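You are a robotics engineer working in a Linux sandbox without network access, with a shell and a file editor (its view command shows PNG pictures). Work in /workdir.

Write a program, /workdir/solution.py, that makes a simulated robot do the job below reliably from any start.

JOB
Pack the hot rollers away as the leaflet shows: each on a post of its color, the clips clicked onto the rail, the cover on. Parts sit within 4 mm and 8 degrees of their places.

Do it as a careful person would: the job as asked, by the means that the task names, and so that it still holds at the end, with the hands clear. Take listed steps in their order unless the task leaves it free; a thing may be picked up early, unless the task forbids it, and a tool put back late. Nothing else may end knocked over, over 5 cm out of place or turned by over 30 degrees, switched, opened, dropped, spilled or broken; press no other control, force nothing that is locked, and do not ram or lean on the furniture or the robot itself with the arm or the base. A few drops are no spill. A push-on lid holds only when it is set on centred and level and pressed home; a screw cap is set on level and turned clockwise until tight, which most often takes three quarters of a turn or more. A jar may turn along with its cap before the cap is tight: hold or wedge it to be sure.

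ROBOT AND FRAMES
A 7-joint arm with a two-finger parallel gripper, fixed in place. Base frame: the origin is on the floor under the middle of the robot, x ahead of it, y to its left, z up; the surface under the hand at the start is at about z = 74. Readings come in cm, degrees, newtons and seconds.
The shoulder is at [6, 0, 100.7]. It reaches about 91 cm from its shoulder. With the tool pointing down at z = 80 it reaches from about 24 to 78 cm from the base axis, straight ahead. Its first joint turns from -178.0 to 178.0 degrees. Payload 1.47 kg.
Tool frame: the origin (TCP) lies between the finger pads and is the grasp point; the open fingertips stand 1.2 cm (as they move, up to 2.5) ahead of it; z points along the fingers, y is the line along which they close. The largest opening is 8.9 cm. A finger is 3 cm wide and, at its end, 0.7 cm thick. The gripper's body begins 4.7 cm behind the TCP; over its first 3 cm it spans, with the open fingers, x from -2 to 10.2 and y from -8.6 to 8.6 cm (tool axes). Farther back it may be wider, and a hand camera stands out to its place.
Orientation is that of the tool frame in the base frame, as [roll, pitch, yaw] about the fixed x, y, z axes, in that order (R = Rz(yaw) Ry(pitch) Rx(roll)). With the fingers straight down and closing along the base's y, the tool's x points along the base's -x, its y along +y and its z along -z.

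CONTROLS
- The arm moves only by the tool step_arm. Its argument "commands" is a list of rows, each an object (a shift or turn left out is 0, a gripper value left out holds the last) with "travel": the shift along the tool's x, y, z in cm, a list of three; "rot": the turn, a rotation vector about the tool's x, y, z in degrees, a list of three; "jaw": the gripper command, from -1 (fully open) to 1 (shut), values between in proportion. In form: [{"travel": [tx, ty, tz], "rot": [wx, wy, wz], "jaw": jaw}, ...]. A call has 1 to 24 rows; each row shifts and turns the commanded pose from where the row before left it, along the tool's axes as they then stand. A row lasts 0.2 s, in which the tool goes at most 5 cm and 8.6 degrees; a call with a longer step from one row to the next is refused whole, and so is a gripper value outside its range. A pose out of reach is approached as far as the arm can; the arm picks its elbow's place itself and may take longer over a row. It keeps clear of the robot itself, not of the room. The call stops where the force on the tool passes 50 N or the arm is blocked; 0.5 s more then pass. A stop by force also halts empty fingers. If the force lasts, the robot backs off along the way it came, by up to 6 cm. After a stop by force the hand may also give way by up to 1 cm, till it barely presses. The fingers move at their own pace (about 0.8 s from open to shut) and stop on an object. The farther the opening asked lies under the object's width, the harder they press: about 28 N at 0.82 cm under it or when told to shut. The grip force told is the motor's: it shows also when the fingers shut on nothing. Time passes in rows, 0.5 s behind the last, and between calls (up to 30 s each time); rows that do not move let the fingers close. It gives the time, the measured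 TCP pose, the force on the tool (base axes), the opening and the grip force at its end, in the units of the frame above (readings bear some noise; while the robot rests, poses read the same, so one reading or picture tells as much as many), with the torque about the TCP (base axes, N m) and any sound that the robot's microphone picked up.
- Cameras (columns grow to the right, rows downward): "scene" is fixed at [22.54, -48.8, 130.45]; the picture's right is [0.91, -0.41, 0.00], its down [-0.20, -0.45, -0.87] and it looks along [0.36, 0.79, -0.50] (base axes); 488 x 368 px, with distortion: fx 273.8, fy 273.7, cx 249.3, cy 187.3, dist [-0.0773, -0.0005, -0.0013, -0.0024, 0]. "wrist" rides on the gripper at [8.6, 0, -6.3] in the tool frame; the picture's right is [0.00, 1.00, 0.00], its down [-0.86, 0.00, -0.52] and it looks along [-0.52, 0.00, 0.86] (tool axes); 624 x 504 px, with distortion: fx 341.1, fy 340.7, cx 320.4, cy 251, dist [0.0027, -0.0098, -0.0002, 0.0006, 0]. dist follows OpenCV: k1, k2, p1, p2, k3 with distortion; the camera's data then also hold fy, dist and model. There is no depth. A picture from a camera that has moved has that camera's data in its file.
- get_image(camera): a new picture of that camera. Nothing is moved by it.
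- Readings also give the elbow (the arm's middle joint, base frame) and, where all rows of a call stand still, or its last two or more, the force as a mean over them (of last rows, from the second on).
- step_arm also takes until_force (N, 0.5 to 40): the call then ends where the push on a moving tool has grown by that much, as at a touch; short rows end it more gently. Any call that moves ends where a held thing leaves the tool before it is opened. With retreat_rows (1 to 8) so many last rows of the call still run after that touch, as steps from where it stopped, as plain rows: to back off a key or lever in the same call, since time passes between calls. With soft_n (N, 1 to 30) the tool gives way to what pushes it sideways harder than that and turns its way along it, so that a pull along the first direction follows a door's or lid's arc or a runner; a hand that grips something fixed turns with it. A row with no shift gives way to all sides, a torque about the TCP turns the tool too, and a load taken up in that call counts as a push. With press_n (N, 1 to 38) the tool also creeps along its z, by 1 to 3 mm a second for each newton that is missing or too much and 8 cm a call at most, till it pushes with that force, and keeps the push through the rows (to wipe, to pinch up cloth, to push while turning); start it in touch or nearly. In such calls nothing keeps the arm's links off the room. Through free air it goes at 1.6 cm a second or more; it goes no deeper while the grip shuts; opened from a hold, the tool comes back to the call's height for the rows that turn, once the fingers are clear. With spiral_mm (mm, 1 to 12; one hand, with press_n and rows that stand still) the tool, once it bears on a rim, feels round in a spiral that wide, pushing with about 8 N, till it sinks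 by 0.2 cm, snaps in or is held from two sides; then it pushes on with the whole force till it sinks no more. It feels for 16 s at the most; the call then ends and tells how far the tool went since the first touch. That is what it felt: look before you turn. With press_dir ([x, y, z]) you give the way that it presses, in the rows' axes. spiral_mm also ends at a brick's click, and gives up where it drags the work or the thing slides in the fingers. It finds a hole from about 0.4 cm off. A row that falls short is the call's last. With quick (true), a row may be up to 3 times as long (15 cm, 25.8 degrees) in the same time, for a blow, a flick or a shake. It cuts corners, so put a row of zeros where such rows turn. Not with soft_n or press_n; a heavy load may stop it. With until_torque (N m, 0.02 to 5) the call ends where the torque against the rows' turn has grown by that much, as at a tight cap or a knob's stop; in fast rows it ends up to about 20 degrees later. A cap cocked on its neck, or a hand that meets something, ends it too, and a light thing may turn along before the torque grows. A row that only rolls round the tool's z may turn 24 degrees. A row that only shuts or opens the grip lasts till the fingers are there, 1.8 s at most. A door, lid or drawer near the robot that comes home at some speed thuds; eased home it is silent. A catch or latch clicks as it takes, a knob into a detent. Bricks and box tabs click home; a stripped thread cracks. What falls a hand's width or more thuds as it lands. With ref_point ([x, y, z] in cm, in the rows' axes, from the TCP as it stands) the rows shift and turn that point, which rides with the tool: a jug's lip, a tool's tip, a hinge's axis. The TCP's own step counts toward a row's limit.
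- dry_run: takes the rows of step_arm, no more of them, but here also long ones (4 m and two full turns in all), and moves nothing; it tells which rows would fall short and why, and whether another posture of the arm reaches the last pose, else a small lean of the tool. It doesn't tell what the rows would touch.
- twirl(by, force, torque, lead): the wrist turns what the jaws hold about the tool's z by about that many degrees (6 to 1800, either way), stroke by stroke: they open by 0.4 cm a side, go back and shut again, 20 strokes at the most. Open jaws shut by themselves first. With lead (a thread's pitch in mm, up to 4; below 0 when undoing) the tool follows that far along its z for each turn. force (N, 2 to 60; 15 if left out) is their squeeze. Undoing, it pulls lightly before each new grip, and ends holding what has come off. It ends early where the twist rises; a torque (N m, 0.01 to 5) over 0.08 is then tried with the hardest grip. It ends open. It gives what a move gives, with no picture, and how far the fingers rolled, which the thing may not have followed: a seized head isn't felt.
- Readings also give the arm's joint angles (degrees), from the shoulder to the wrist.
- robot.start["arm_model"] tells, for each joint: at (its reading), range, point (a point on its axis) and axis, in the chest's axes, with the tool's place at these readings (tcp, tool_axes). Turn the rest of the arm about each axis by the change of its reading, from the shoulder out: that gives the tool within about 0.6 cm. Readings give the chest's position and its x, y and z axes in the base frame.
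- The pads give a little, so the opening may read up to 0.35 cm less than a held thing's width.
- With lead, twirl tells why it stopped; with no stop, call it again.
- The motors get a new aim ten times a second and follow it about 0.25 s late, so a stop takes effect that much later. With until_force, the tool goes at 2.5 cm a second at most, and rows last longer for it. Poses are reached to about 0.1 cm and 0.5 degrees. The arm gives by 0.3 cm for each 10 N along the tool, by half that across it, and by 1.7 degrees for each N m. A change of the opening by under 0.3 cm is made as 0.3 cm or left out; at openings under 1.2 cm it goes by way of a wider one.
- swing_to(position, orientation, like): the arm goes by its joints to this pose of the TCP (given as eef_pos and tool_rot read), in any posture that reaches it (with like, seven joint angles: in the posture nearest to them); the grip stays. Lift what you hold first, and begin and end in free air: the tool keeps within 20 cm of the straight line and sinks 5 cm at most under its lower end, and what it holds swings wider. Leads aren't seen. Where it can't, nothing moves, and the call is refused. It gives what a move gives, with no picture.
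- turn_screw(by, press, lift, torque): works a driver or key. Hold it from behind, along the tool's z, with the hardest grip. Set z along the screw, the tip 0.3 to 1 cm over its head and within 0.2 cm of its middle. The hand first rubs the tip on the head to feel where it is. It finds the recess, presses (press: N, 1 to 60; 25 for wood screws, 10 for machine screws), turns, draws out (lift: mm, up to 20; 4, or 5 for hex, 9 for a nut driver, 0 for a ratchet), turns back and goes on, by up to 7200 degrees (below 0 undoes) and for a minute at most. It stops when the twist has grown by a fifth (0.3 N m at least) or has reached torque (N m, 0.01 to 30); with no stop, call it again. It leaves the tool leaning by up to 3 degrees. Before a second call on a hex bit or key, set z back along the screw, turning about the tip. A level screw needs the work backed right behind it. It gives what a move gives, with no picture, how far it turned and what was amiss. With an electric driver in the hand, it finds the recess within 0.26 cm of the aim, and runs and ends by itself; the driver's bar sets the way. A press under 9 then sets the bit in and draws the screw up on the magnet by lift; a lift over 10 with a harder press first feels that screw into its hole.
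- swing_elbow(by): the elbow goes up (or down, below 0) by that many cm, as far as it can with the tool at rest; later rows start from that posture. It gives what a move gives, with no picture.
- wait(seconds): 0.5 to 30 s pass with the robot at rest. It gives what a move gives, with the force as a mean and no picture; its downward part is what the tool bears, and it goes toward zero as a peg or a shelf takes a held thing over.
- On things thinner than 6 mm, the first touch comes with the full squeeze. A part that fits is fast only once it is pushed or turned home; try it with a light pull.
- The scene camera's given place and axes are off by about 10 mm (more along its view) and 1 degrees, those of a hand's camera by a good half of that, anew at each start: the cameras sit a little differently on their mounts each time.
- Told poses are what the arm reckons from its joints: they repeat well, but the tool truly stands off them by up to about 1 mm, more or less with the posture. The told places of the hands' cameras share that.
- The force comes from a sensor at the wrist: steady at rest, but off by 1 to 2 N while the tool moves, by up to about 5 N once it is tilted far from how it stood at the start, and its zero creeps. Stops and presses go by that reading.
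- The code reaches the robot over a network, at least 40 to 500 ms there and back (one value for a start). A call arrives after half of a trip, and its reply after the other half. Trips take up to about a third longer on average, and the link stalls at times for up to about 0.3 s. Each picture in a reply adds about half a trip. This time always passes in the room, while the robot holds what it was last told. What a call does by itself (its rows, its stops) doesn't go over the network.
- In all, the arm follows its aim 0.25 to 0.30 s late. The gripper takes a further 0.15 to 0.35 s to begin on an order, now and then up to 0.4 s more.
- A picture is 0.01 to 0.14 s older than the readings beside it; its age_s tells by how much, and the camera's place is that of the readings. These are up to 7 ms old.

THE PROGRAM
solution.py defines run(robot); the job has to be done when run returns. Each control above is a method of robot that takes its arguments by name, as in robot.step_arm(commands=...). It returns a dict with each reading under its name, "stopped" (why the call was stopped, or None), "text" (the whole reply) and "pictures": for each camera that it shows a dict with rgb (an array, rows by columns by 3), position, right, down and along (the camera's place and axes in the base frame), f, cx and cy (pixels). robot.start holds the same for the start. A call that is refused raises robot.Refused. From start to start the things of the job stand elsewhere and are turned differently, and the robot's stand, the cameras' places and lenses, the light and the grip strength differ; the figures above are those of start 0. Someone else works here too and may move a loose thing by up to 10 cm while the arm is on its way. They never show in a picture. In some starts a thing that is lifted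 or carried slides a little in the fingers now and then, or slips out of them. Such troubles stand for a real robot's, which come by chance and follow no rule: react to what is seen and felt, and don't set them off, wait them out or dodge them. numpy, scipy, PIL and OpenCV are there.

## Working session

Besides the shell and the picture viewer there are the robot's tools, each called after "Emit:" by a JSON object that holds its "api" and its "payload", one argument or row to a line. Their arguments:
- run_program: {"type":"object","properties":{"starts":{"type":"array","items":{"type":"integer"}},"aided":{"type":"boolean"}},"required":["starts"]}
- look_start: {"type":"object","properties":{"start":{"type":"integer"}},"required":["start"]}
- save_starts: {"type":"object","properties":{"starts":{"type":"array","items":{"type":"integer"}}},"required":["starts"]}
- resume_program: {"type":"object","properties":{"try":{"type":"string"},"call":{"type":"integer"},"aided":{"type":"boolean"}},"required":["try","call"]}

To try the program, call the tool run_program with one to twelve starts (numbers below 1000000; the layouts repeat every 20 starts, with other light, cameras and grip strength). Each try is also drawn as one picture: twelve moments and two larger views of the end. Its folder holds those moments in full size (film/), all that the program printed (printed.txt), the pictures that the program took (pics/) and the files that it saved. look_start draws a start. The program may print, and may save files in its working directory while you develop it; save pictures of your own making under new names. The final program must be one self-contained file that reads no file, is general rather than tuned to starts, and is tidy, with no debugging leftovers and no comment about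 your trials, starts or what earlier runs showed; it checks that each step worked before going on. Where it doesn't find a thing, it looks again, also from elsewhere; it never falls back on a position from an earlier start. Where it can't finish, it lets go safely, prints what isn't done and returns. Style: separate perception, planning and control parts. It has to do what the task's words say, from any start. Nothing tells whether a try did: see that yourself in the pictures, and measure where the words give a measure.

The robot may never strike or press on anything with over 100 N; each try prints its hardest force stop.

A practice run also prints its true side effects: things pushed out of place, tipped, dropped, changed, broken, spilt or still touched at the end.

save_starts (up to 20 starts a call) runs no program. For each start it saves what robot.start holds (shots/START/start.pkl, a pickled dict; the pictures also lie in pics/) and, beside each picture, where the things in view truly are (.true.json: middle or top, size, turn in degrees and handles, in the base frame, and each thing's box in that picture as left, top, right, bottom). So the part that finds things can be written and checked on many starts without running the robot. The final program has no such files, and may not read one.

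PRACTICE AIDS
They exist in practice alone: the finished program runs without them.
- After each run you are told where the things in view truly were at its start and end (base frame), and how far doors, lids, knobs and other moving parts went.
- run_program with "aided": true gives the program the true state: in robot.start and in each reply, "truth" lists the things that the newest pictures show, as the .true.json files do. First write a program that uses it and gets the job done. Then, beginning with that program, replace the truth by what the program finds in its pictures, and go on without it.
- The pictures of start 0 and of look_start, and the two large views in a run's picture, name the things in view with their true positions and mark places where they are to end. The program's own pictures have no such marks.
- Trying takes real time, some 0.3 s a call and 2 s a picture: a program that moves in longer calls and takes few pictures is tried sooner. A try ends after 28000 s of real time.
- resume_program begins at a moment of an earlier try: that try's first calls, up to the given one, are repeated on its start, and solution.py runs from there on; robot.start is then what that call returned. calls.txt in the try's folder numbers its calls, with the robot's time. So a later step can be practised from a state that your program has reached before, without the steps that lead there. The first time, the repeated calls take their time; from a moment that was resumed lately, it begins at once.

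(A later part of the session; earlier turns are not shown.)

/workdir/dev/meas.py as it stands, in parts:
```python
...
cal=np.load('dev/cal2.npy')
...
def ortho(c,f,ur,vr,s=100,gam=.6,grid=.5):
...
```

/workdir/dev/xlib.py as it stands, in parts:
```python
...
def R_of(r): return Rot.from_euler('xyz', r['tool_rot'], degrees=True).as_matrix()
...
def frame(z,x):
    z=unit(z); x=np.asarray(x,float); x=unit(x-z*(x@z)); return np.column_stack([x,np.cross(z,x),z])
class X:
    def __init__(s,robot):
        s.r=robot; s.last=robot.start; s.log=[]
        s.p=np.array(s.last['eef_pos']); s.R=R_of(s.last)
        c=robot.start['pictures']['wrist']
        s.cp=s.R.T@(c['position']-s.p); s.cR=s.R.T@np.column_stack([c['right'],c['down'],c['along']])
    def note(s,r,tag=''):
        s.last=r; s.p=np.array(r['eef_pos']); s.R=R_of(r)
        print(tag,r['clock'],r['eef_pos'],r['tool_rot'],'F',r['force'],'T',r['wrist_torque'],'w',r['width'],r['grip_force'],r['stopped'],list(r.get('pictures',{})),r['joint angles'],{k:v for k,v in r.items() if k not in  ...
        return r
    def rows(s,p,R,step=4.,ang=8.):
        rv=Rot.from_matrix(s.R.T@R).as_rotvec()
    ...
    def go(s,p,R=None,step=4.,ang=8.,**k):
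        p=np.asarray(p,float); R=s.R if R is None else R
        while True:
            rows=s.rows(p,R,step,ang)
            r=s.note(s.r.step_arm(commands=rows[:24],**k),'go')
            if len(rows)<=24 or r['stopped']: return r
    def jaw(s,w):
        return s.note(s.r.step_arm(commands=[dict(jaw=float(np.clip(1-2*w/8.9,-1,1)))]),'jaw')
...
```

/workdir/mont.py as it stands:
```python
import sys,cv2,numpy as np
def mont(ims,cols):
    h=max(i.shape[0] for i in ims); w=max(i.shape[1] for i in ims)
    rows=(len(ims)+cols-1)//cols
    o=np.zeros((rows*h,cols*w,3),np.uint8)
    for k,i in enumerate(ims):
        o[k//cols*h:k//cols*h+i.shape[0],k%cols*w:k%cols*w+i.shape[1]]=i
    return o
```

Emit:
{"api": "run_program", "payload": {
  "starts": [0],
  "aided": true
}}

```text
start 0: the program ran to its end; ended at 34 s after 25 calls; force stops 0; side effects: none; picture: runs/004_start0/film.png
truly, at the start (base frame, cm): large purple roller middle [68.7, 2.6, 78.0], turned -112.0 degrees; large purple roller middle [44.7, 11.6, 78.0], turned -42.0 degrees; medium teal roller middle [59.8, -6.6, 75.4], turned 0.0 degrees; medium teal roller middle [59.7, 13.5, 78.0], turned 48.0 degrees; small pink roller middle [34.9, 9.9, 78.0], turned 155.0 degrees; small pink roller middle [67.4, 12.3, 78.0], turned -180.0 degrees; small pink roller middle [53.1, 17.8, 78.0], turned -150.0 degrees; clear cover middle [47.2, 67.0, 79.8], turned 42.0 degrees; claw clip middle [33.4, 33.3, 75.6], turned 180.0 degrees; claw clip middle [37.5, 30.1, 75.8], turned 20.0 degrees; claw clip middle [49.1, -4.3, 75.4], turned -112.0 degrees; claw clip middle [49.0, 1.0, 75.8], turned -19.0 degrees; claw clip middle [61.7, 4.9, 75.8], turned -108.0 degrees; claw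 clip middle [32.7, 15.1, 75.3], turned 180.0 degrees; claw clip middle [38.2, 22.9, 75.8], turned 149.0 degrees
truly, at the end (base frame, cm): large purple roller middle [68.7, 2.6, 78.0], turned -112.0 degrees; large purple roller middle [44.7, 11.6, 78.0], turned -42.0 degrees; medium teal roller middle [59.8, -6.6, 75.4], turned 0.0 degrees; medium teal roller middle [59.7, 13.5, 78.0], turned 48.0 degrees; small pink roller middle [34.9, 9.9, 78.0], turned 155.0 degrees; small pink roller middle [67.4, 12.3, 78.0], turned -180.0 degrees; small pink roller middle [53.1, 17.8, 78.0], turned -150.0 degrees; clear cover middle [47.2, 67.0, 79.8], turned 42.0 degrees; claw clip middle [33.4, 33.3, 75.6], turned 180.0 degrees; claw clip middle [37.5, 30.1, 75.8], turned 20.0 degrees; claw clip middle [49.1, -4.3, 75.4], turned -112.0 degrees; claw clip middle [49.0, 1.0, 75.8], turned -19.0 degrees; claw clip middle [61.7, 4.9, 75.8], turned -108.0 degrees; claw clip middle [32.7, 15.1, 75.3], turned 180.0 degrees; claw clip middle [38.2, 22.9, 75.8], turned 149.0 degrees
0.6] T [-0.12, 0.13, 0.4] w 8.83 0.0 None [] [35.0, -20.5, -1.8, 134.1, -79.1, 140.2, -66.0] {'mean force': [-2.94, -0.77, -0.58]}
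swing 31.9 [25.02, -20.05, 125.03] [-0.8, 79.2, -164.3] F [-0.6, -1.0, -0.2] T [-0.1, 0.08, -0.13] w 8.83 0.1 None [] [12.6, 3.4, -22.3, 109.2, -68.9, 151.9, -62.6] {}
 33.2 [25.05, -20.01, 125.02] [-1.1, 79.2, -164.2] F [-0.6, -0.8, -0.3] T [-0.1, 0.11, -0.11] w 8.83 0.1 None [] [12.7, 3.2, -22.2, 109.4, -69.0, 151.9, -62.7] {'mean force': [-0.53, -0.88, -0.25]}
{'stopped': None, 'text': 'every row is in reach', 'every row is in reach': '', 'truth': [{'name': 'large purple roller', 'centre': [68.7, 2.6, 78.0], 'size': [3.7, 3.5, 6.2], 'yaw': -112.0, 'tilt': 0, 'foot_top_z': [74.9, 81.1]}, {'name': 'large purple roller', 'centre': [44.7, 11.6, 78.0], 'size': [3.7, 3.5, 6.2], 'yaw': -42.0, 'tilt': 0, 'foot_top_z': [74.9, 81.1]}, {'name': 'medium teal roller', 'centre': [59.8, -6.6, 75.4], 'size': [3.0, 2.9, 6.2], 'yaw': 0.0, 'tilt': 90, 'foot_top_z': [73.4, 77.5]}, {'name': 'medium teal roller', 'centre': [59.7, 13.5, 78.0], 'size': [3.0, 2.9, 6.2], 'yaw': 48.0, 'tilt': 0, 'foot_top_z': [74.9, 81.1]}, {'name': 'small pink roller', 'centre': [34.9, 9.9, 78.0], 'size': [2.3, 2.2, 6.2], 'yaw': 155.0, 'tilt': 0, 'foot_top_z': [74.9, 81.1]}, {'name': 'small pink roller', 'centre': [67.4, 12.3, 78.0], 'size': [2.3, 2.2, 6.2], 'yaw': -180.0, 'tilt': 0, 'foot_top_z': [74.9, 81.1]}, {'name': 'clear cover', 'centre': [47.2, 67.0, 79.8], 'size': [21.6, 17.6, 9.8], 'yaw': 42.0, 'tilt': 0, 'foot_top_z': [74.9, 84.7]}, {'name': 'claw clip', 'centre': [33.4, 33.3, 75.6], 'size': [1.8, 2.3, 3.6], 'yaw': 180.0, 'tilt': 119, 'foot_top_z': [73.8, 77.3]}, {'name': 'claw clip', 'centre': [37.5, 30.1, 75.8], 'size': [1.8, 2.3, 3.6], 'yaw': 20.0, 'tilt': 90, 'foot_top_z': [74.9, 76.7]}, {'name': 'claw clip', 'centre': [49.1, -4.3, 75.4], 'size': [1.8, 2.3, 3.6], 'yaw': -112.0, 'tilt': 93, 'foot_top_z':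 [73.9, 76.8]}, {'name': 'claw clip', 'centre': [49.0, 1.0, 75.8], 'size': [1.8, 2.3, 3.6], 'yaw': -19.0, 'tilt': 90, 'foot_top_z': [74.9, 76.7]}, {'name': 'claw clip', 'centre': [61.7, 4.9, 75.8], 'size': [1.8, 2.3, 3.6], 'yaw': -108.0, 'tilt': 90, 'foot_top_z': [74.9, 76.7]}, {'name': 'claw clip', 'centre': [32.7, 15.1, 75.3], 'size': [1.8, 2.3, 3.6], 'yaw': 180.0, 'tilt': 75, 'foot_top_z': [73.8, 76.7]}, {'name': 'claw clip', 'centre': [38.2, 22.9, 75.8], 'size': [1.8, 2.3, 3.6], 'yaw': 149.0, 'tilt': 90, 'foot_top_z': [74.9, 76.7]}], 'pictures': {}}
```

```bash
cd /workdir; cat > dev/m2.py <<'E'
from meas import *
L=pickle.load(open('runs/004_start0/log.pkl','rb'))
ims=[]
for t,r in L:
    if not t: continue
    if 'scene' in r['pictures']:
        c=r['pictures']['scene']; s=r['state']; R=R_of(s); p=np.array(s['eef_pos'])
        ax=R[:,0] if t.startswith('side') else R[:,1]
        ims.append(ortho(c,lambda U,V:_p(U,V),(-13,13),(-4,22),22,.7,2) if (_p:=lambda U,V:p+U[...,None]*ax-V[...,None]*R[:,2]) and not (cal.__setitem__(slice(0,6),0)) else 0)
    else: ims.append(cv2.resize(r['pictures']['wrist']['rgb'][...,::-1],(572,462)))
cv2.imwrite('v/a.png',mont([ims[i] for i in (0,1,2,4,5,6)],3))
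E
python3 dev/m2.py
```

```text
(no output)
```

View /workdir/v/a.png

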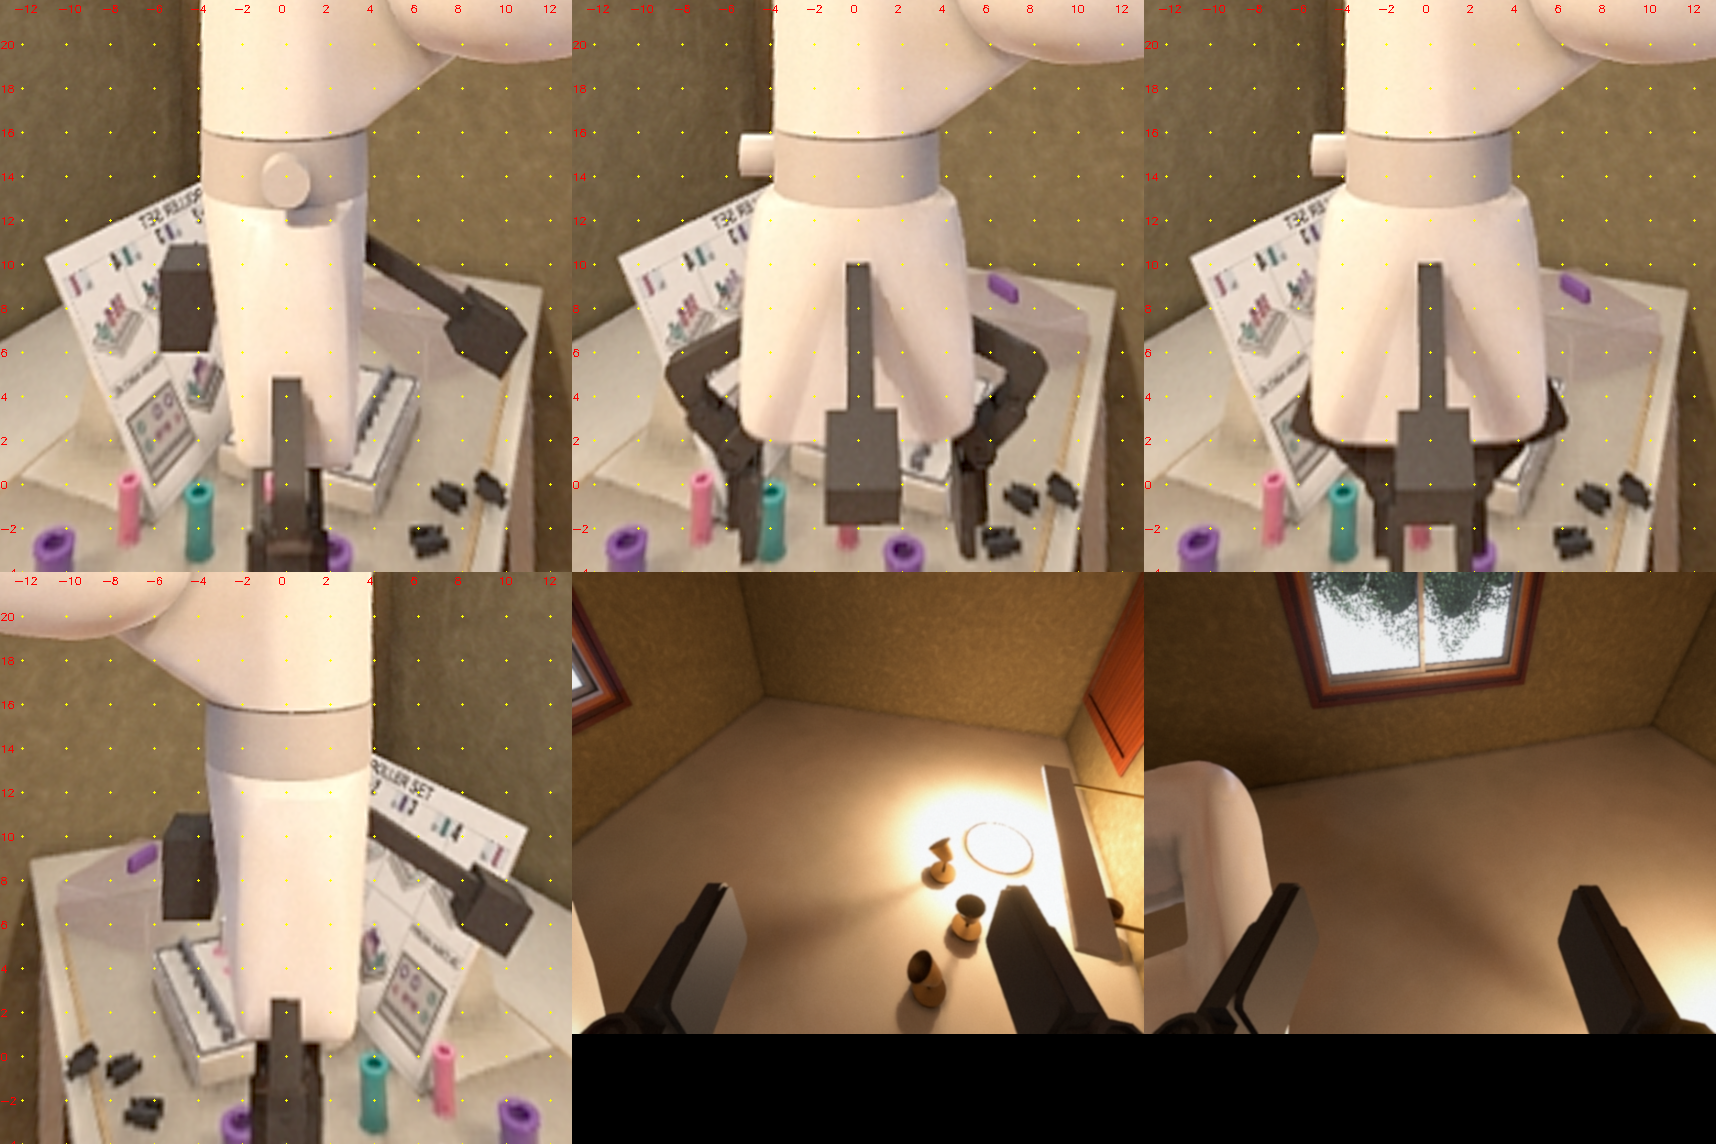

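```bash
cd /workdir
python3 - <<'E'
s=open('dev/xlib.py').read()
a=s.index("        print(tag,r['clock']"); b=s.index("        return r\n",a)
s=s[:a]+"        print(tag,r['clock'],r['eef_pos'],r['tool_rot'],'F',r['force'],'T',r['wrist_torque'],'w',r['width'],r['grip_force'],r['stopped'],[round(j) for j in r['joint angles']],{k:v for k,v in r.items() if k not in ('clock','eef_pos','tool_rot','force','wrist_torque','width','grip_force','stopped','pictures','joint angles','text','truth','elbow','chest position','chest axes',\"joints allow a turn about the tool's z of\")},file=LOG,flush=True)\n"+s[b:]
s=s.replace("class X:","LOG=open('log.txt','w') if 'runs' in os.getcwd() else None\nclass X:")
open('dev/xlib.py','w').write(s)
E
cat > dev/e4.py <<'E'
def run(robot):
    x=X(robot)
    HR=Rot.from_euler('z',-90,degrees=True).as_matrix(); H0=np.array([44.02,-19,0.])
    W=lambda X:np.asarray(X,float)@HR.T+H0
    def pic(tag,cam='wrist'):
        r=x.pic(cam,tag); x.log[-1][1]['state']=x.last
        print('PIC',tag,[(t['name'][:8],t['centre'],t['yaw'],t['tilt']) for t in r['truth'] if np.linalg.norm(np.array(t['centre'])-x.p)<7],file=LOG)
    D=[0,0,-1]; R=frame(D,[0,-1,0])
    x.go([40,-30,100],frame(D,[-1,-1,0])); x.go([45.2,-40.7,90],R); x.jaw(4.5)
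    x.go([45.2,-40.7,81.0],step=2); x.go([45.2,-40.7,81.0]); pic('pre'); x.jaw(0)
    x.go([45.2,-40.7,91]); pic('held')
    p=W([7.4,4.9,91.]); x.go(p); x.go(p); x.go(p-[0,0,1]);pic('over')
    x.go(p-[0,0,7.0],step=.5,until_force=6); pic('in'); x.jaw(4.2); x.go(p+[0,0,2]); pic('out')
    # clip
    c=np.array([27.25,-22.1,75.8]); zc=np.array([np.cos(np.radians(91)),np.sin(np.radians(91)),0]); zc=Rot.from_euler('z',-4,degrees=True).apply(zc)*0+zc
    a=np.radians(35); tz=np.cos(a)*np.array(D)-np.sin(a)*zc; R=frame(tz,zc)
    # use the other clip order: wings side of this clip is +y
    x.go([30,-22,95],frame(D,[0,-1,0])); x.go([30,-22,95],frame(D,[1,0,0])); x.go([30,-22,95],frame(D,[0,1,0]))
    # first move the neighbour away
    c2=np.array([28.65,-15.7,75.8]); R2=frame(D,[np.cos(np.radians(32)),np.sin(np.radians(32)),0])
    x.go(c2+[0,0,10],R2); x.jaw(3.8); x.go(c2+[0,0,2.0],step=2); pic('pre2'); x.jaw(0); x.go(c2+[0,0,16]); pic('held2')
    s=np.array([44,-44.,75.8]); R3=frame(D,[1,0,0])
    x.go(s+[0,0,16],R3); x.go(s+[0,0,3]); x.go(s+[0,0,1.5],step=.3,until_force=3); x.jaw(3.8); x.go(s+[0,0,14]); pic('put2')
    x.go(c+[0,0,16],frame(D,zc))
    g=c-zc*0.5; g[2]=74.9+.2; tcp=g-R@np.array([1.5,0,2.48])
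    x.go(tcp+[0,0,8],R); x.go(tcp+[0,0,1],step=2); x.go(tcp,step=.5,until_force=5); pic('pre3'); x.jaw(0); pic('g3')
    Rc=np.column_stack([np.array(D),np.cross(zc,D),zc]); rel=Rc.T@x.R; relp=Rc.T@(x.p-c)
    x.go(x.p+[0,0,8]); pic('held3')
    Ru=np.column_stack([-zc,np.cross([0,0,1],-zc),[0,0,1]]); u=np.array([27.5,-21,74.9+1.77])
    print('rel',relp,Ru@rel,file=LOG)
    x.go(u+Ru@relp+[0,0,8],Ru@rel); x.go(u+Ru@relp+[0,0,1]); x.go(u+Ru@relp-[0,0,.5],step=.3,until_force=2); pic('down3'); x.jaw(3.8); pic('rel3')
    x.go(x.p-x.R[:,2]*3+[0,0,5]); R=frame(D,zc); x.go(u+[0,0,10],R); pic('up3')
E
cat dev/xlib.py dev/e4.py > solution.py; sed -i 's/s=np.array(\[44,-44.,75.8\])/s=np.array([45,-39.,75.8])/' solution.py
```

```text
(no output)
```

Emit:
{"api": "run_program", "payload": {
  "starts": [2],
  "aided": true
}}

```text
start 2: the program ran to its end; ended at 74 s after 52 calls; force stops 1, the hardest at 50 N; side effects: none; picture: runs/005_start2/film.png
truly, at the start (base frame, cm): large purple roller middle [54.0, -56.3, 78.0], turned 165.0 degrees; large purple roller middle [50.6, -48.3, 78.0], turned -96.0 degrees; medium teal roller middle [37.4, -41.9, 78.0], turned -132.0 degrees; medium teal roller middle [45.2, -40.7, 78.0], turned -86.0 degrees; small pink roller middle [25.1, -48.6, 78.0], turned 69.0 degrees; small pink roller middle [30.2, -30.9, 78.0], turned -110.0 degrees; small pink roller middle [57.9, -44.7, 78.0], turned -102.0 degrees; clear cover middle [44.3, 14.9, 79.8], turned 180.0 degrees; claw clip middle [28.7, -15.7, 75.8], turned 32.0 degrees; claw clip middle [26.6, -59.2, 75.3], turned -91.0 degrees; claw clip middle [31.6, -55.4, 75.8], turned -152.0 degrees; claw clip middle [47.1, -56.2, 75.8], turned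 -45.0 degrees; claw clip middle [32.1, -47.0, 75.8], turned 154.0 degrees; claw clip middle [24.7, -33.9, 75.8], turned 145.0 degrees; claw clip middle [27.3, -22.1, 75.8], turned 94.0 degrees; roller heater middle [44.0, -19.0, 79.1], turned -90.0 degrees
truly, at the end (base frame, cm): large purple roller middle [54.0, -56.3, 78.0], turned 165.0 degrees; large purple roller middle [50.6, -48.3, 78.0], turned -96.0 degrees; medium teal roller middle [37.4, -41.9, 78.0], turned -132.0 degrees; medium teal roller middle [48.9, -26.4, 81.6], turned -87.0 degrees; small pink roller middle [25.1, -48.6, 78.0], turned 69.0 degrees; small pink roller middle [30.2, -30.9, 78.0], turned -110.0 degrees; small pink roller middle [57.9, -44.7, 78.0], turned -102.0 degrees; clear cover middle [44.3, 14.9, 79.8], turned 180.0 degrees; claw clip middle [45.1, -39.1, 75.8], turned 162.0 degrees; claw clip middle [26.6, -59.2, 75.3], turned -91.0 degrees; claw clip middle [31.6, -55.4, 75.8], turned -152.0 degrees; claw clip middle [47.1, -56.2, 75.8], turned -45.0 degrees; claw clip middle [32.1, -47.0, 75.8], turned 154.0 degrees; claw clip middle [24.7, -33.9, 75.8], turned 145.0 degrees; claw clip middle [27.6, -21.2, 76.7], turned 57.0 degrees; roller heater middle [44.0, -19.0, 79.1], turned -90.0 degrees
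```

```bash
cd /workdir; cut -c1-230 runs/005_start2/log.txt; python3 -c "
import pickle,cv2
from mont import *
l=pickle.load(open('runs/005_start2/log.pkl','rb'))
d={t:r['pictures']['wrist']['rgb'][120:,110:510,::-1].copy() for t,r in l if t}
for t in d: cv2.putText(d[t],t,(5,20),0,0.7,(0,255,255),2)
cv2.imwrite('v/a.png',mont([d[k] for k in ['held','over','in','held2','pre3','held3','down3','up3']],4))
"
```

```text
go 2.0 [39.91, -30.01, 100.03] [179.8, 0.2, -135.1] F [-0.4, 0.0, -0.1] T [0.0, -0.06, 0.0] w 8.88 0.2 None [-106, -9, 61, 116, 9, 69, 87] {}
go 3.9 [45.26, -40.75, 89.94] [-179.7, -0.1, -89.9] F [-0.1, 0.1, -0.1] T [-0.02, -0.02, 0.0] w 8.88 0.1 None [-92, 34, 57, 99, -31, 64, 64] {}
jaw 5.9 [45.23, -40.72, 89.98] [-179.9, -0.3, -90.0] F [-0.3, 0.3, 0.0] T [-0.04, -0.05, 0.0] w 4.49 0.0 None [-92, 34, 56, 99, -31, 64, 64] {'mean force': [-0.21, 0.33, -0.24]}
go 7.5 [45.25, -40.73, 81.01] [-179.9, -0.3, -90.0] F [-0.4, 0.1, -0.3] T [-0.02, -0.06, 0.0] w 4.49 0.1 None [-88, 41, 50, 103, -38, 54, 68] {}
go 8.4 [45.12, -40.67, 81.02] [-179.9, -0.3, -90.0] F [-0.1, 0.1, -0.3] T [-0.02, -0.02, 0.0] w 4.49 0.1 None [-88, 41, 50, 103, -38, 54, 68] {}
PIC pre [('medium t', [45.2, -40.7, 78.0], -86.0, 0)]
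jaw 10.1 [45.13, -40.67, 81.03] [-179.9, -0.3, -90.0] F [-0.1, 0.2, -0.1] T [-0.03, -0.03, -0.01] w 2.92 27.9 None [-88, 41, 50, 103, -38, 54, 68] {'mean force': [-0.12, 0.19, -0.18]}
go 11.5 [45.23, -40.69, 91.01] [-179.9, -0.3, -90.0] F [0.0, 0.1, -0.4] T [-0.03, 0.0, 0.0] w 2.92 28.1 None [-93, 34, 58, 98, -31, 66, 64] {}
PIC held [('medium t', [45.2, -40.7, 88.0], -87.0, 0)]
go 13.3 [48.87, -26.43, 90.93] [-179.9, -0.3, -90.0] F [0.1, 0.3, -0.6] T [-0.04, 0.01, -0.01] w 2.92 28.0 None [-92, 22, 66, 114, -24, 59, 75] {}
go 14.2 [48.98, -26.39, 91.04] [-179.9, -0.4, -90.0] F [0.0, -0.2, -0.5] T [0.03, -0.01, 0.0] w 2.92 27.9 None [-92, 22, 66, 114, -24, 59, 76] {}
go 15.3 [48.87, -26.37, 90.01] [-179.9, -0.3, -90.0] F [0.0, 0.2, -0.3] T [-0.03, 0.0, 0.0] w 2.92 27.9 None [-92, 23, 66, 115, -26, 58, 77] {}
PIC over [('medium t', [48.8, -26.4, 87.0], -87.0, 0)]
go 18.8 [48.94, -26.37, 84.63] [-179.9, -0.3, -90.0] F [-0.1, 0.2, 1.1] T [0.0, -0.01, 0.0] w 2.92 27.5 stopped in row 13: the force on the tool changed by as much as was asked; the commanded pose now lies on the row's line, as fa
PIC in [('medium t', [48.9, -26.4, 81.6], -87.0, 0)]
jaw 20.3 [48.86, -26.44, 84.63] [180.0, -0.3, -90.0] F [0.0, -0.1, -0.2] T [0.01, 0.0, 0.0] w 4.2 0.0 None [-86, 28, 59, 118, -31, 51, 80] {'mean force': [0.07, 0.07, -0.01]}
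go 21.6 [48.92, -26.41, 92.97] [-179.9, -0.4, -90.0] F [0.3, 0.2, -0.3] T [-0.04, 0.05, 0.01] w 4.2 0.1 None [-93, 20, 68, 112, -21, 61, 74] {}
PIC out []
go 23.6 [30.02, -21.98, 95.04] [-180.0, -0.1, -90.0] F [0.0, 0.5, -0.1] T [-0.07, -0.01, 0.01] w 4.2 0.0 None [-92, -39, 43, 144, 27, 68, 23] {}
go 26.7 [30.07, -21.97, 95.03] [-179.6, 0.2, 0.3] F [-0.2, 0.2, -0.3] T [-0.03, -0.03, 0.0] w 4.2 0.1 None [-73, -31, 27, 145, 15, 64, -56] {}
go 29.8 [29.98, -22.03, 95.09] [179.7, 0.1, 89.9] F [0.2, -0.1, -0.2] T [0.01, 0.03, 0.0] w 4.2 0.0 None [-54, -28, 10, 146, 6, 62, -138] {}
go 32.0 [28.63, -15.71, 85.76] [-179.7, 0.1, 31.9] F [0.1, 0.1, -0.2] T [-0.02, 0.01, 0.0] w 4.2 0.0 None [-60, -33, 28, 163, 20, 48, -82] {}
jaw 33.3 [28.64, -15.73, 85.76] [-179.8, 0.1, 32.0] F [0.1, 0.1, -0.2] T [-0.02, 0.0, 0.0] w 3.8 0.1 None [-60, -33, 28, 163, 20, 48, -82] {'mean force': [0.07, 0.07, -0.21]}
go 34.8 [28.65, -15.7, 77.82] [-179.7, 0.1, 32.0] F [-0.2, -0.2, -0.3] T [0.02, -0.03, 0.0] w 3.8 0.0 None [-62, -14, 32, 167, 18, 26, -79] {}
PIC pre2 [('claw cli', [28.7, -15.7, 75.8], 32.0, 90), ('claw cli', [27.3, -22.1, 75.8], 93.0, 90)]
jaw 36.4 [28.64, -15.68, 77.83] [-179.7, 0.1, 32.0] F [-0.2, 0.0, 0.0] T [0.0, -0.03, 0.0] w 2.27 27.8 None [-62, -14, 32, 168, 18, 26, -79] {'mean force': [-0.24, -0.02, -0.09]}
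go 37.9 [28.65, -15.68, 91.78] [-179.8, 0.1, 32.1] F [-0.3, -0.1, -0.7] T [0.0, -0.06, -0.01] w 2.27 27.8 None [-61, -40, 25, 157, 18, 62, -82] {}
PIC held2 [('claw cli', [28.7, -15.7, 89.8], 124.0, 90)]
go 41.2 [44.89, -39.09, 91.95] [180.0, -0.1, 0.0] F [-0.3, 0.2, -0.5] T [-0.04, -0.06, 0.0] w 2.27 27.4 None [-72, 20, 31, 102, -12, 61, -37] {}
go 42.8 [44.99, -38.94, 78.79] [180.0, -0.1, 0.0] F [0.0, 0.2, -0.3] T [-0.04, 0.0, 0.01] w 2.27 27.9 None [-68, 32, 25, 108, -19, 44, -33] {}
go 44.5 [45.04, -39.09, 77.82] [180.0, -0.1, 0.0] F [0.0, 0.0, 0.0] T [-0.02, -0.01, 0.0] w 2.27 27.8 stopped in row 5: the force on the tool changed by as much as was asked; the commanded pose now lies on the row's line, as far a
jaw 46.6 [45.02, -39.08, 77.72] [180.0, -0.1, 0.0] F [-0.1, 0.3, -0.2] T [-0.04, -0.03, 0.0] w 3.76 0.0 None [-67, 33, 24, 108, -19, 43, -32] {'mean force': [-0.04, 0.18, -0.25]}
go 48.1 [44.94, -38.93, 89.82] [180.0, -0.1, 0.0] F [-0.4, 0.5, -0.4] T [-0.07, -0.05, 0.0] w 3.76 0.0 None [-69, 21, 28, 104, -11, 58, -37] {}
PIC put2 []
go 51.4 [27.33, -22.05, 91.8] [-179.9, 0.1, 90.7] F [-0.2, 0.6, -0.6] T [-0.07, -0.02, 0.0] w 3.76 0.1 None [-68, -31, 21, 152, 12, 58, -147] {}
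go 54.0 [27.26, -22.47, 85.99] [-179.9, 35.0, 91.1] F [0.0, 0.2, -0.4] T [-0.07, -0.01, 0.0] w 3.76 0.0 None [-26, -32, -10, 171, -65, 37, -74] {}
go 55.5 [27.29, -22.38, 78.99] [-179.8, 35.0, 91.2] F [-0.1, 0.1, 0.0] T [-0.02, -0.02, 0.01] w 3.76 0.0 None [-30, -12, -8, 168, -91, 28, -45] {}
go 56.6 [27.24, -22.35, 78.04] [-179.8, 35.0, 91.2] F [-0.4, 0.0, 0.0] T [-0.01, -0.05, 0.04] w 3.76 0.0 None [-30, -9, -8, 167, -95, 28, -41] {}
PIC pre3 [('claw cli', [27.3, -22.1, 75.8], 93.0, 90)]
jaw 58.0 [27.24, -22.35, 78.06] [-179.8, 35.0, 91.2] F [-0.6, 0.1, 0.1] T [-0.02, -0.07, 0.05] w 2.27 27.7 None [-30, -9, -8, 167, -94, 28, -41] {'mean force': [-0.42, 0.14, 0.02]}
PIC g3 [('claw cli', [27.3, -22.1, 75.8], 89.0, 90)]
go 59.3 [27.18, -22.35, 86.06] [-179.8, 34.9, 91.2] F [-0.1, -0.1, -0.3] T [-0.02, -0.01, 0.0] w 2.27 28.0 None [-27, -33, -9, 172, -64, 37, -74] {}
PIC held3 [('claw cli', [27.2, -22.1, 83.8], -127.0, 90)]
rel [-2.26        0.01436158 -0.2497874 ] [[ 0.01286923 -0.9997926   0.01578435]
 [-0.57343917 -0.02031125 -0.81899632]
 [ 0.81914705  0.00148849 -0.57358163]]
go 64.2 [27.43, -19.58, 84.64] [-142.8, -41.1, -146.0] F [0.3, -0.4, -0.2] T [0.03, 0.01, -0.03] w 2.27 27.7 None [58, -45, -66, 168, -87, 95, -175] {'out of reach, approached as far as the arm can': 'row 19 (row 19: joint 7 at it
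go 65.5 [27.49, -18.83, 78.14] [-142.0, -41.6, -146.8] F [-0.7, 0.6, 1.4] T [0.0, 0.03, -0.02] w 2.27 27.8 stopped in row 2: the force on the tool passed its limit at 50 N (the readings are from after the stop); the commanded pose
go 66.6 [27.47, -18.8, 78.14] [-142.0, -41.6, -146.7] F [-0.2, 0.3, 0.7] T [-0.01, 0.04, -0.03] w 2.27 27.9 stopped in row 2: the force on the tool changed by as much as was asked; the commanded pose now lies on the row's line, as
PIC down3 [('claw cli', [26.3, -20.8, 78.1], 64.0, 29)]
jaw 68.2 [27.51, -18.85, 78.19] [-141.9, -41.6, -146.8] F [0.5, -1.5, 2.5] T [-0.04, 0.0, 0.01] w 3.8 0.0 None [82, -33, -93, 165, -93, 86, -161] {'mean force': [0.53, -0.92, 1.89], 'stops so far': '1, the hardest at 50 N'}
PIC rel3 [('claw cli', [27.3, -21.1, 76.8], 55.0, 9)]
go 69.5 [27.84, -16.44, 84.95] [-142.1, -41.3, -146.6] F [-0.1, -0.4, -0.6] T [-0.05, -0.01, 0.01] w 3.76 0.0 None [65, -41, -64, 166, -80, 96, -170] {'stops so far': '1, the hardest at 50 N'}
go 73.8 [27.5, -21.0, 86.69] [-179.7, 0.2, 91.0] F [-0.1, 0.3, -0.5] T [-0.05, -0.02, 0.0] w 3.76 0.0 None [25, -60, -66, 154, -56, 74, -91] {'stops so far': '1, the hardest at 50 N'}
PIC up3 []
```

View /workdir/v/a.png

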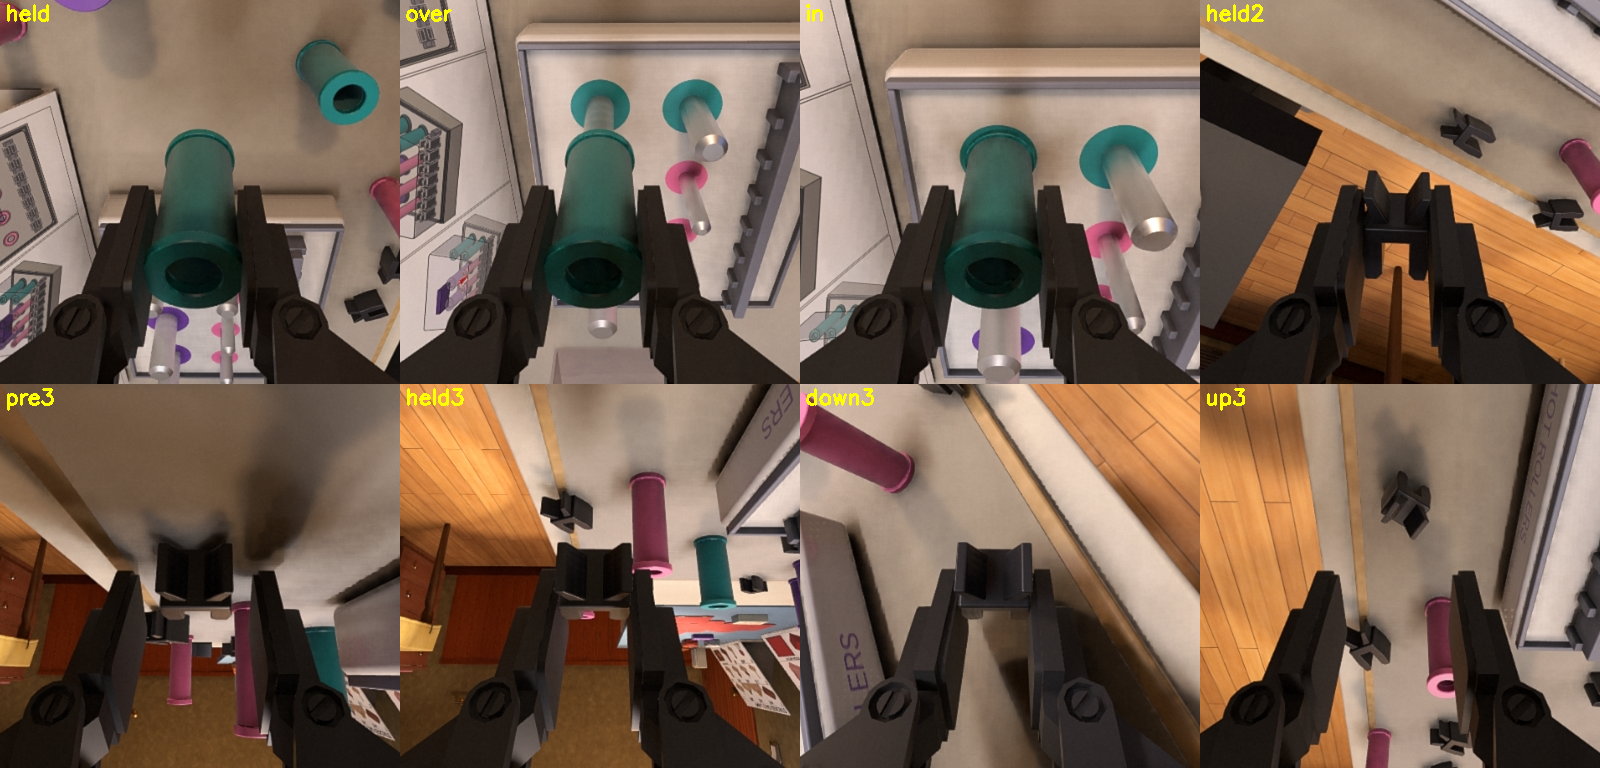

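```bash
cd /workdir; grep -E "^go (18.8|64.2|65.5)" runs/005_start2/log.txt | cut -c100-; tail -3 runs/005_start2/calls.txt
cat > dev/e5.py <<'E'
def run(robot):
    robot.start['pictures']=robot.get_image(camera='wrist')['pictures']
    robot.start.update({k:v for k,v in robot.wait(seconds=.5).items() if k!='pictures'})
    x=X(robot)
    HR=Rot.from_euler('z',-90,degrees=True).as_matrix(); H0=np.array([44.02,-19,0.])
    W=lambda X:np.asarray(X,float)@HR.T+H0
    def pic(tag,cam='wrist'):
        r=x.pic(cam,tag); x.log[-1][1]['state']=x.last
        print('PIC',tag,[(t['name'][:8],t['centre'],t['yaw'],t['tilt']) for t in r['truth'] if np.linalg.norm(np.array(t['centre'])-x.p)<9],file=LOG)
    D=[0,0,-1]; e=lambda a:[np.cos(np.radians(a)),np.sin(np.radians(a)),0]
    c=np.array([27.6,-21.2,76.7]); R=frame(D,e(57))
    x.go(c+[0,0,8],R); x.go(c+[0,0,1.4],step=1,until_force=5); pic('pre'); x.jaw(0); x.go(c+[0,0,14]); pic('held')
    p=W([0,-5.7,80.6+1.4]); R=frame(D,e(90))
    x.go(p+[0,0,8],R); x.go(p+[0,0,3]); pic('over')
    for i in range(4): x.go(p+[0,0,3]); pic('o%d'%i)
    x.go(p-[0,0,.5],step=.2,until_force=3); pic('t3')
    for f in (5,10,10,10):
        x.go(x.p-[0,0,1.],step=.1,until_force=f); pic('t%d'%f)
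        if 'click' in x.last['text']: break
    print(x.last['text'],file=LOG)
    x.go(x.p+[0,0,.4],step=.1,until_force=4); pic('pull')
    x.jaw(3.4); x.go(x.p+[0,0,5]); pic('end')
E
cat dev/xlib.py dev/e5.py > solution.py
```

```text
27.5 stopped in row 13: the force on the tool changed by as much as was asked; the commanded pose now lies on the row's line, as far along as the tool got [-86, 28, 59, 118, -31, 52, 80] {'stopped in row 13': "the force on the tool changed by as much as was asked; the commanded pose now lies on the row's line, as far along as the tool got"}
2.27 27.7 None [58, -45, -66, 168, -87, 95, -175] {'out of reach, approached as far as the arm can': 'row 19 (row 19: joint 7 at its end (1 is at the shoulder); short by 0.1 cm and 7.0 degrees)'}
27 27.8 stopped in row 2: the force on the tool passed its limit at 50 N (the readings are from after the stop); the commanded pose is now the measured one [82, -34, -93, 165, -93, 86, -161] {'stops so far': '1, the hardest at 50 N', 'stopped in row 2': 'the force on the tool passed its limit at 50 N (the readings are from after the stop); the commanded pose is now the measured one'}
50 69.5 s step_arm
51 73.8 s step_arm
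52 73.9 s get_image
```

Emit:
{"api": "resume_program", "payload": {
  "try": "005_start2",
  "call": 51,
  "aided": true
}}

```text
start 2: the program ran to its end; ended at 106 s after 34 calls; force stops 1, the hardest at 50 N; side effects: none; picture: runs/006_start2/film.png
truly, at the start (base frame, cm): large purple roller middle [54.0, -56.3, 78.0], turned 165.0 degrees; large purple roller middle [50.6, -48.3, 78.0], turned -96.0 degrees; medium teal roller middle [37.4, -41.9, 78.0], turned -132.0 degrees; medium teal roller middle [45.2, -40.7, 78.0], turned -86.0 degrees; small pink roller middle [25.1, -48.6, 78.0], turned 69.0 degrees; small pink roller middle [30.2, -30.9, 78.0], turned -110.0 degrees; small pink roller middle [57.9, -44.7, 78.0], turned -102.0 degrees; clear cover middle [44.3, 14.9, 79.8], turned 180.0 degrees; claw clip middle [28.7, -15.7, 75.8], turned 32.0 degrees; claw clip middle [26.6, -59.2, 75.3], turned -91.0 degrees; claw clip middle [31.6, -55.4, 75.8], turned -152.0 degrees; claw clip middle [47.1, -56.2, 75.8], turned -45.0 degrees; claw clip middle [32.1, -47.0, 75.8], turned 154.0 degrees; claw clip middle [24.7, -33.9, 75.8], turned 145.0 degrees; claw clip middle [27.3, -22.1, 75.8], turned 94.0 degrees; roller heater middle [44.0, -19.0, 79.1], turned -90.0 degrees
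truly, at the end (base frame, cm): large purple roller middle [54.0, -56.3, 78.0], turned 165.0 degrees; large purple roller middle [50.6, -48.3, 78.0], turned -96.0 degrees; medium teal roller middle [37.4, -41.9, 78.0], turned -132.0 degrees; medium teal roller middle [48.9, -26.4, 81.6], turned -87.0 degrees; small pink roller middle [25.1, -48.6, 78.0], turned 69.0 degrees; small pink roller middle [30.2, -30.9, 78.0], turned -110.0 degrees; small pink roller middle [57.9, -44.7, 78.0], turned -102.0 degrees; clear cover middle [44.3, 14.9, 79.8], turned 180.0 degrees; claw clip middle [45.1, -39.1, 75.8], turned 162.0 degrees; claw clip middle [26.6, -59.2, 75.3], turned -91.0 degrees; claw clip middle [31.6, -55.4, 75.8], turned -152.0 degrees; claw clip middle [47.1, -56.2, 75.8], turned -45.0 degrees; claw clip middle [32.1, -47.0, 75.8], turned 154.0 degrees; claw clip middle [24.7, -33.9, 75.8], turned 145.0 degrees; claw clip middle [38.4, -19.0, 80.7], turned 90.0 degrees; roller heater middle [44.0, -19.0, 79.1], turned -90.0 degrees
```

```bash
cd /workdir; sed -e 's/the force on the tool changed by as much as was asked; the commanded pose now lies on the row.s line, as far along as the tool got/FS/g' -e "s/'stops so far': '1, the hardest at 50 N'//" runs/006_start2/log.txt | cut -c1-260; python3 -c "
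import pickle,cv2
from mont import *
l=pickle.load(open('runs/006_start2/log.pkl','rb'))
d={t:r['pictures']['wrist']['rgb'][170:470,160:460,::-1].copy() for t,r in l if t}
for t in d: d[t]=cv2.resize((255*(d[t]/255.)**.6).astype('uint8'),None,fx=1.5,fy=1.5,interpolation=cv2.INTER_CUBIC); cv2.putText(d[t],t,(5,20),0,0.7,(0,255,255),2)
cv2.imwrite('v/a.png',mont([d[k] for k in ['held','over','pull','end']],4))
"
```

```text
go 76.8 [27.59, -21.2, 84.6] [-180.0, -0.1, 56.8] F [-0.2, 0.5, -1.1] T [-0.07, -0.03, 0.0] w 3.76 0.1 None [23, -54, -69, 155, -56, 65, -59] {}
go 80.0 [27.56, -21.18, 78.1] [-180.0, 0.0, 57.0] F [-0.1, 0.7, -0.4] T [-0.11, -0.03, 0.01] w 3.76 0.1 None [31, -48, -85, 157, -67, 53, -55] {}
PIC pre [('claw cli', [27.6, -21.2, 76.7], 57.0, 0)]
jaw 81.7 [27.55, -21.17, 78.12] [-180.0, 0.0, 57.0] F [0.0, 0.8, -0.1] T [-0.11, 0.0, 0.01] w 2.27 27.7 None [31, -48, -85, 157, -67, 53, -55] {'mean force': [-0.08, 0.77, -0.3], }
go 83.2 [27.58, -21.21, 90.69] [-180.0, 0.0, 57.0] F [-0.2, 1.0, -0.6] T [-0.15, -0.04, 0.0] w 2.27 27.5 None [21, -57, -57, 151, -47, 75, -62] {}
PIC held [('claw cli', [27.6, -21.2, 89.3], 57.0, 0)]
go 85.0 [38.38, -19.03, 90.02] [-179.8, 0.0, 89.9] F [-0.2, 0.3, -0.6] T [-0.05, -0.04, 0.0] w 2.27 27.9 None [50, -47, -71, 138, -48, 70, -82] {}
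go 86.1 [38.33, -18.97, 84.89] [179.7, -0.1, 89.9] F [-0.1, 0.6, -0.3] T [-0.09, -0.02, 0.0] w 2.27 27.9 None [53, -46, -80, 142, -54, 62, -80] {}
PIC over [('claw cli', [38.3, -19.0, 83.5], 90.0, 0), ('roller h', [44.0, -19.0, 79.1], -90.0, 0)]
go 87.1 [38.27, -19.02, 85.07] [179.7, -0.2, 89.9] F [-0.4, 0.5, -0.4] T [-0.08, -0.06, 0.0] w 2.27 27.9 None [53, -47, -80, 142, -54, 62, -80] {}
PIC o0 [('claw cli', [38.3, -19.1, 83.6], 90.0, 0), ('roller h', [44.0, -19.0, 79.1], -90.0, 0)]
go 88.2 [38.42, -19.04, 85.03] [179.7, -0.2, 89.9] F [-0.4, 0.4, -0.1] T [-0.07, -0.06, 0.01] w 2.27 27.4 None [53, -46, -80, 142, -54, 62, -80] {}
PIC o1 [('claw cli', [38.4, -19.1, 83.6], 90.0, 0), ('roller h', [44.0, -19.0, 79.1], -90.0, 0)]
go 89.3 [38.26, -19.04, 84.95] [179.7, -0.2, 89.9] F [-0.3, 0.2, -0.3] T [-0.04, -0.05, 0.0] w 2.27 28.4 None [53, -46, -80, 142, -54, 62, -80] {}
PIC o2 [('claw cli', [38.3, -19.0, 83.5], 90.0, 0), ('roller h', [44.0, -19.0, 79.1], -90.0, 0)]
go 90.3 [38.33, -18.93, 85.05] [179.7, -0.1, 89.9] F [-0.4, 0.3, -0.5] T [-0.05, -0.06, 0.0] w 2.27 27.3 None [53, -46, -80, 142, -54, 62, -80] {}
PIC o3 [('claw cli', [38.3, -19.0, 83.6], 90.0, 0), ('roller h', [44.0, -19.0, 79.1], -90.0, 0)]
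go 94.3 [38.36, -18.93, 82.24] [179.7, -0.1, 89.9] F [0.2, 0.3, 0.4] T [-0.08, 0.01, 0.0] w 2.27 27.3 stopped in row 16: FS [56, -45, -86, 143, -57, 58, -79] {, 'stopped in row 16': "FS"}
PIC t3 [('claw cli', [38.4, -19.0, 80.8], 90.0, 0), ('roller h', [44.0, -19.0, 79.1], -90.0, 0)]
go 95.8 [38.38, -18.95, 82.24] [179.7, -0.2, 89.9] F [-0.3, 0.4, 0.5] T [-0.04, -0.01, 0.0] w 2.27 27.6 stopped in row 3: FS [56, -45, -86, 143, -57, 58, -79] {, 'stopped in row 3': "FS"}
PIC t5 [('claw cli', [38.4, -19.0, 80.8], 90.0, 0), ('roller h', [44.0, -19.0, 79.1], -90.0, 0)]
go 98.0 [38.41, -18.95, 82.14] [179.9, 0.0, 89.9] F [-0.2, 0.3, 0.7] T [-0.06, -0.01, 0.01] w 2.27 27.7 stopped in row 7: FS [56, -45, -86, 143, -57, 57, -79] {'heard': 'snap', , 'stopped in row 7': "FS"}
PIC t10 [('claw cli', [38.4, -19.0, 80.7], 90.0, 0), ('roller h', [44.0, -19.0, 79.1], -90.0, 0)]
go 99.9 [38.41, -18.95, 82.14] [179.9, 0.0, 89.9] F [0.0, 0.2, -0.3] T [-0.07, -0.03, 0.01] w 2.27 28.5 stopped in row 5: FS [56, -45, -86, 143, -57, 57, -79] {, 'stopped in row 5': "FS"}
PIC t10 [('claw cli', [38.4, -19.0, 80.7], 90.0, 0), ('roller h', [44.0, -19.0, 79.1], -90.0, 0)]
go 101.8 [38.41, -18.95, 82.14] [179.9, 0.0, 89.9] F [-0.4, 0.3, 0.6] T [-0.05, 0.01, 0.01] w 2.27 27.8 stopped in row 6: FS [56, -45, -86, 143, -57, 57, -79] {, 'stopped in row 6': "FS"}
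PIC t10 [('claw cli', [38.4, -19.0, 80.7], 90.0, 0), ('roller h', [44.0, -19.0, 79.1], -90.0, 0)]
clock: 101.8
eef_pos: [38.41, -18.95, 82.14]
tool_rot: [179.9, 0.0, 89.9]
force: [-0.4, 0.3, 0.6]
wrist_torque: [-0.05, 0.01, 0.01]
width: 2.27
grip_force: 27.8
joint angles: [56.5, -44.9, -86.5, 143.0, -56.8, 57.2, -79.0]
elbow: [-0.91, -19.9, 121.71]
joints allow a turn about the tool's z of: [290.0, -100.0]
chest position: [-0.0, 0.0, 100.69]
chest axes: [[1.0, 0.0, 0.0], [0.0, 1.0, 0.0], [0.0, 0.0, 1.0]]
stops so far: 1, the hardest at 50 N
stopped in row 6: FS
go 103.2 [38.4, -18.95, 82.14] [179.8, 0.0, 89.9] F [-0.2, 0.1, -0.3] T [-0.03, -0.03, 0.01] w 2.27 28.2 stopped in row 3: FS [56, -45, -86, 143, -57, 57, -79] {, 'stopped in row 3': "FS"}
PIC pull [('claw cli', [38.4, -19.0, 80.7], 90.0, 0), ('roller h', [44.0, -19.0, 79.1], -90.0, 0)]
jaw 104.7 [38.4, -18.95, 82.14] [179.8, 0.0, 89.9] F [-0.2, 0.2, -0.5] T [-0.03, -0.03, 0.0] w 3.35 0.0 None [56, -45, -86, 143, -57, 57, -79] {'mean force': [-0.2, 0.15, -0.41], }
go 105.8 [38.31, -18.95, 87.22] [179.7, 0.0, 89.9] F [-0.1, 0.0, -0.5] T [0.0, -0.02, 0.0] w 3.41 0.0 None [50, -46, -76, 141, -50, 64, -82] {}
PIC end [('claw cli', [38.4, -19.0, 80.7], 90.0, 0)]
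```

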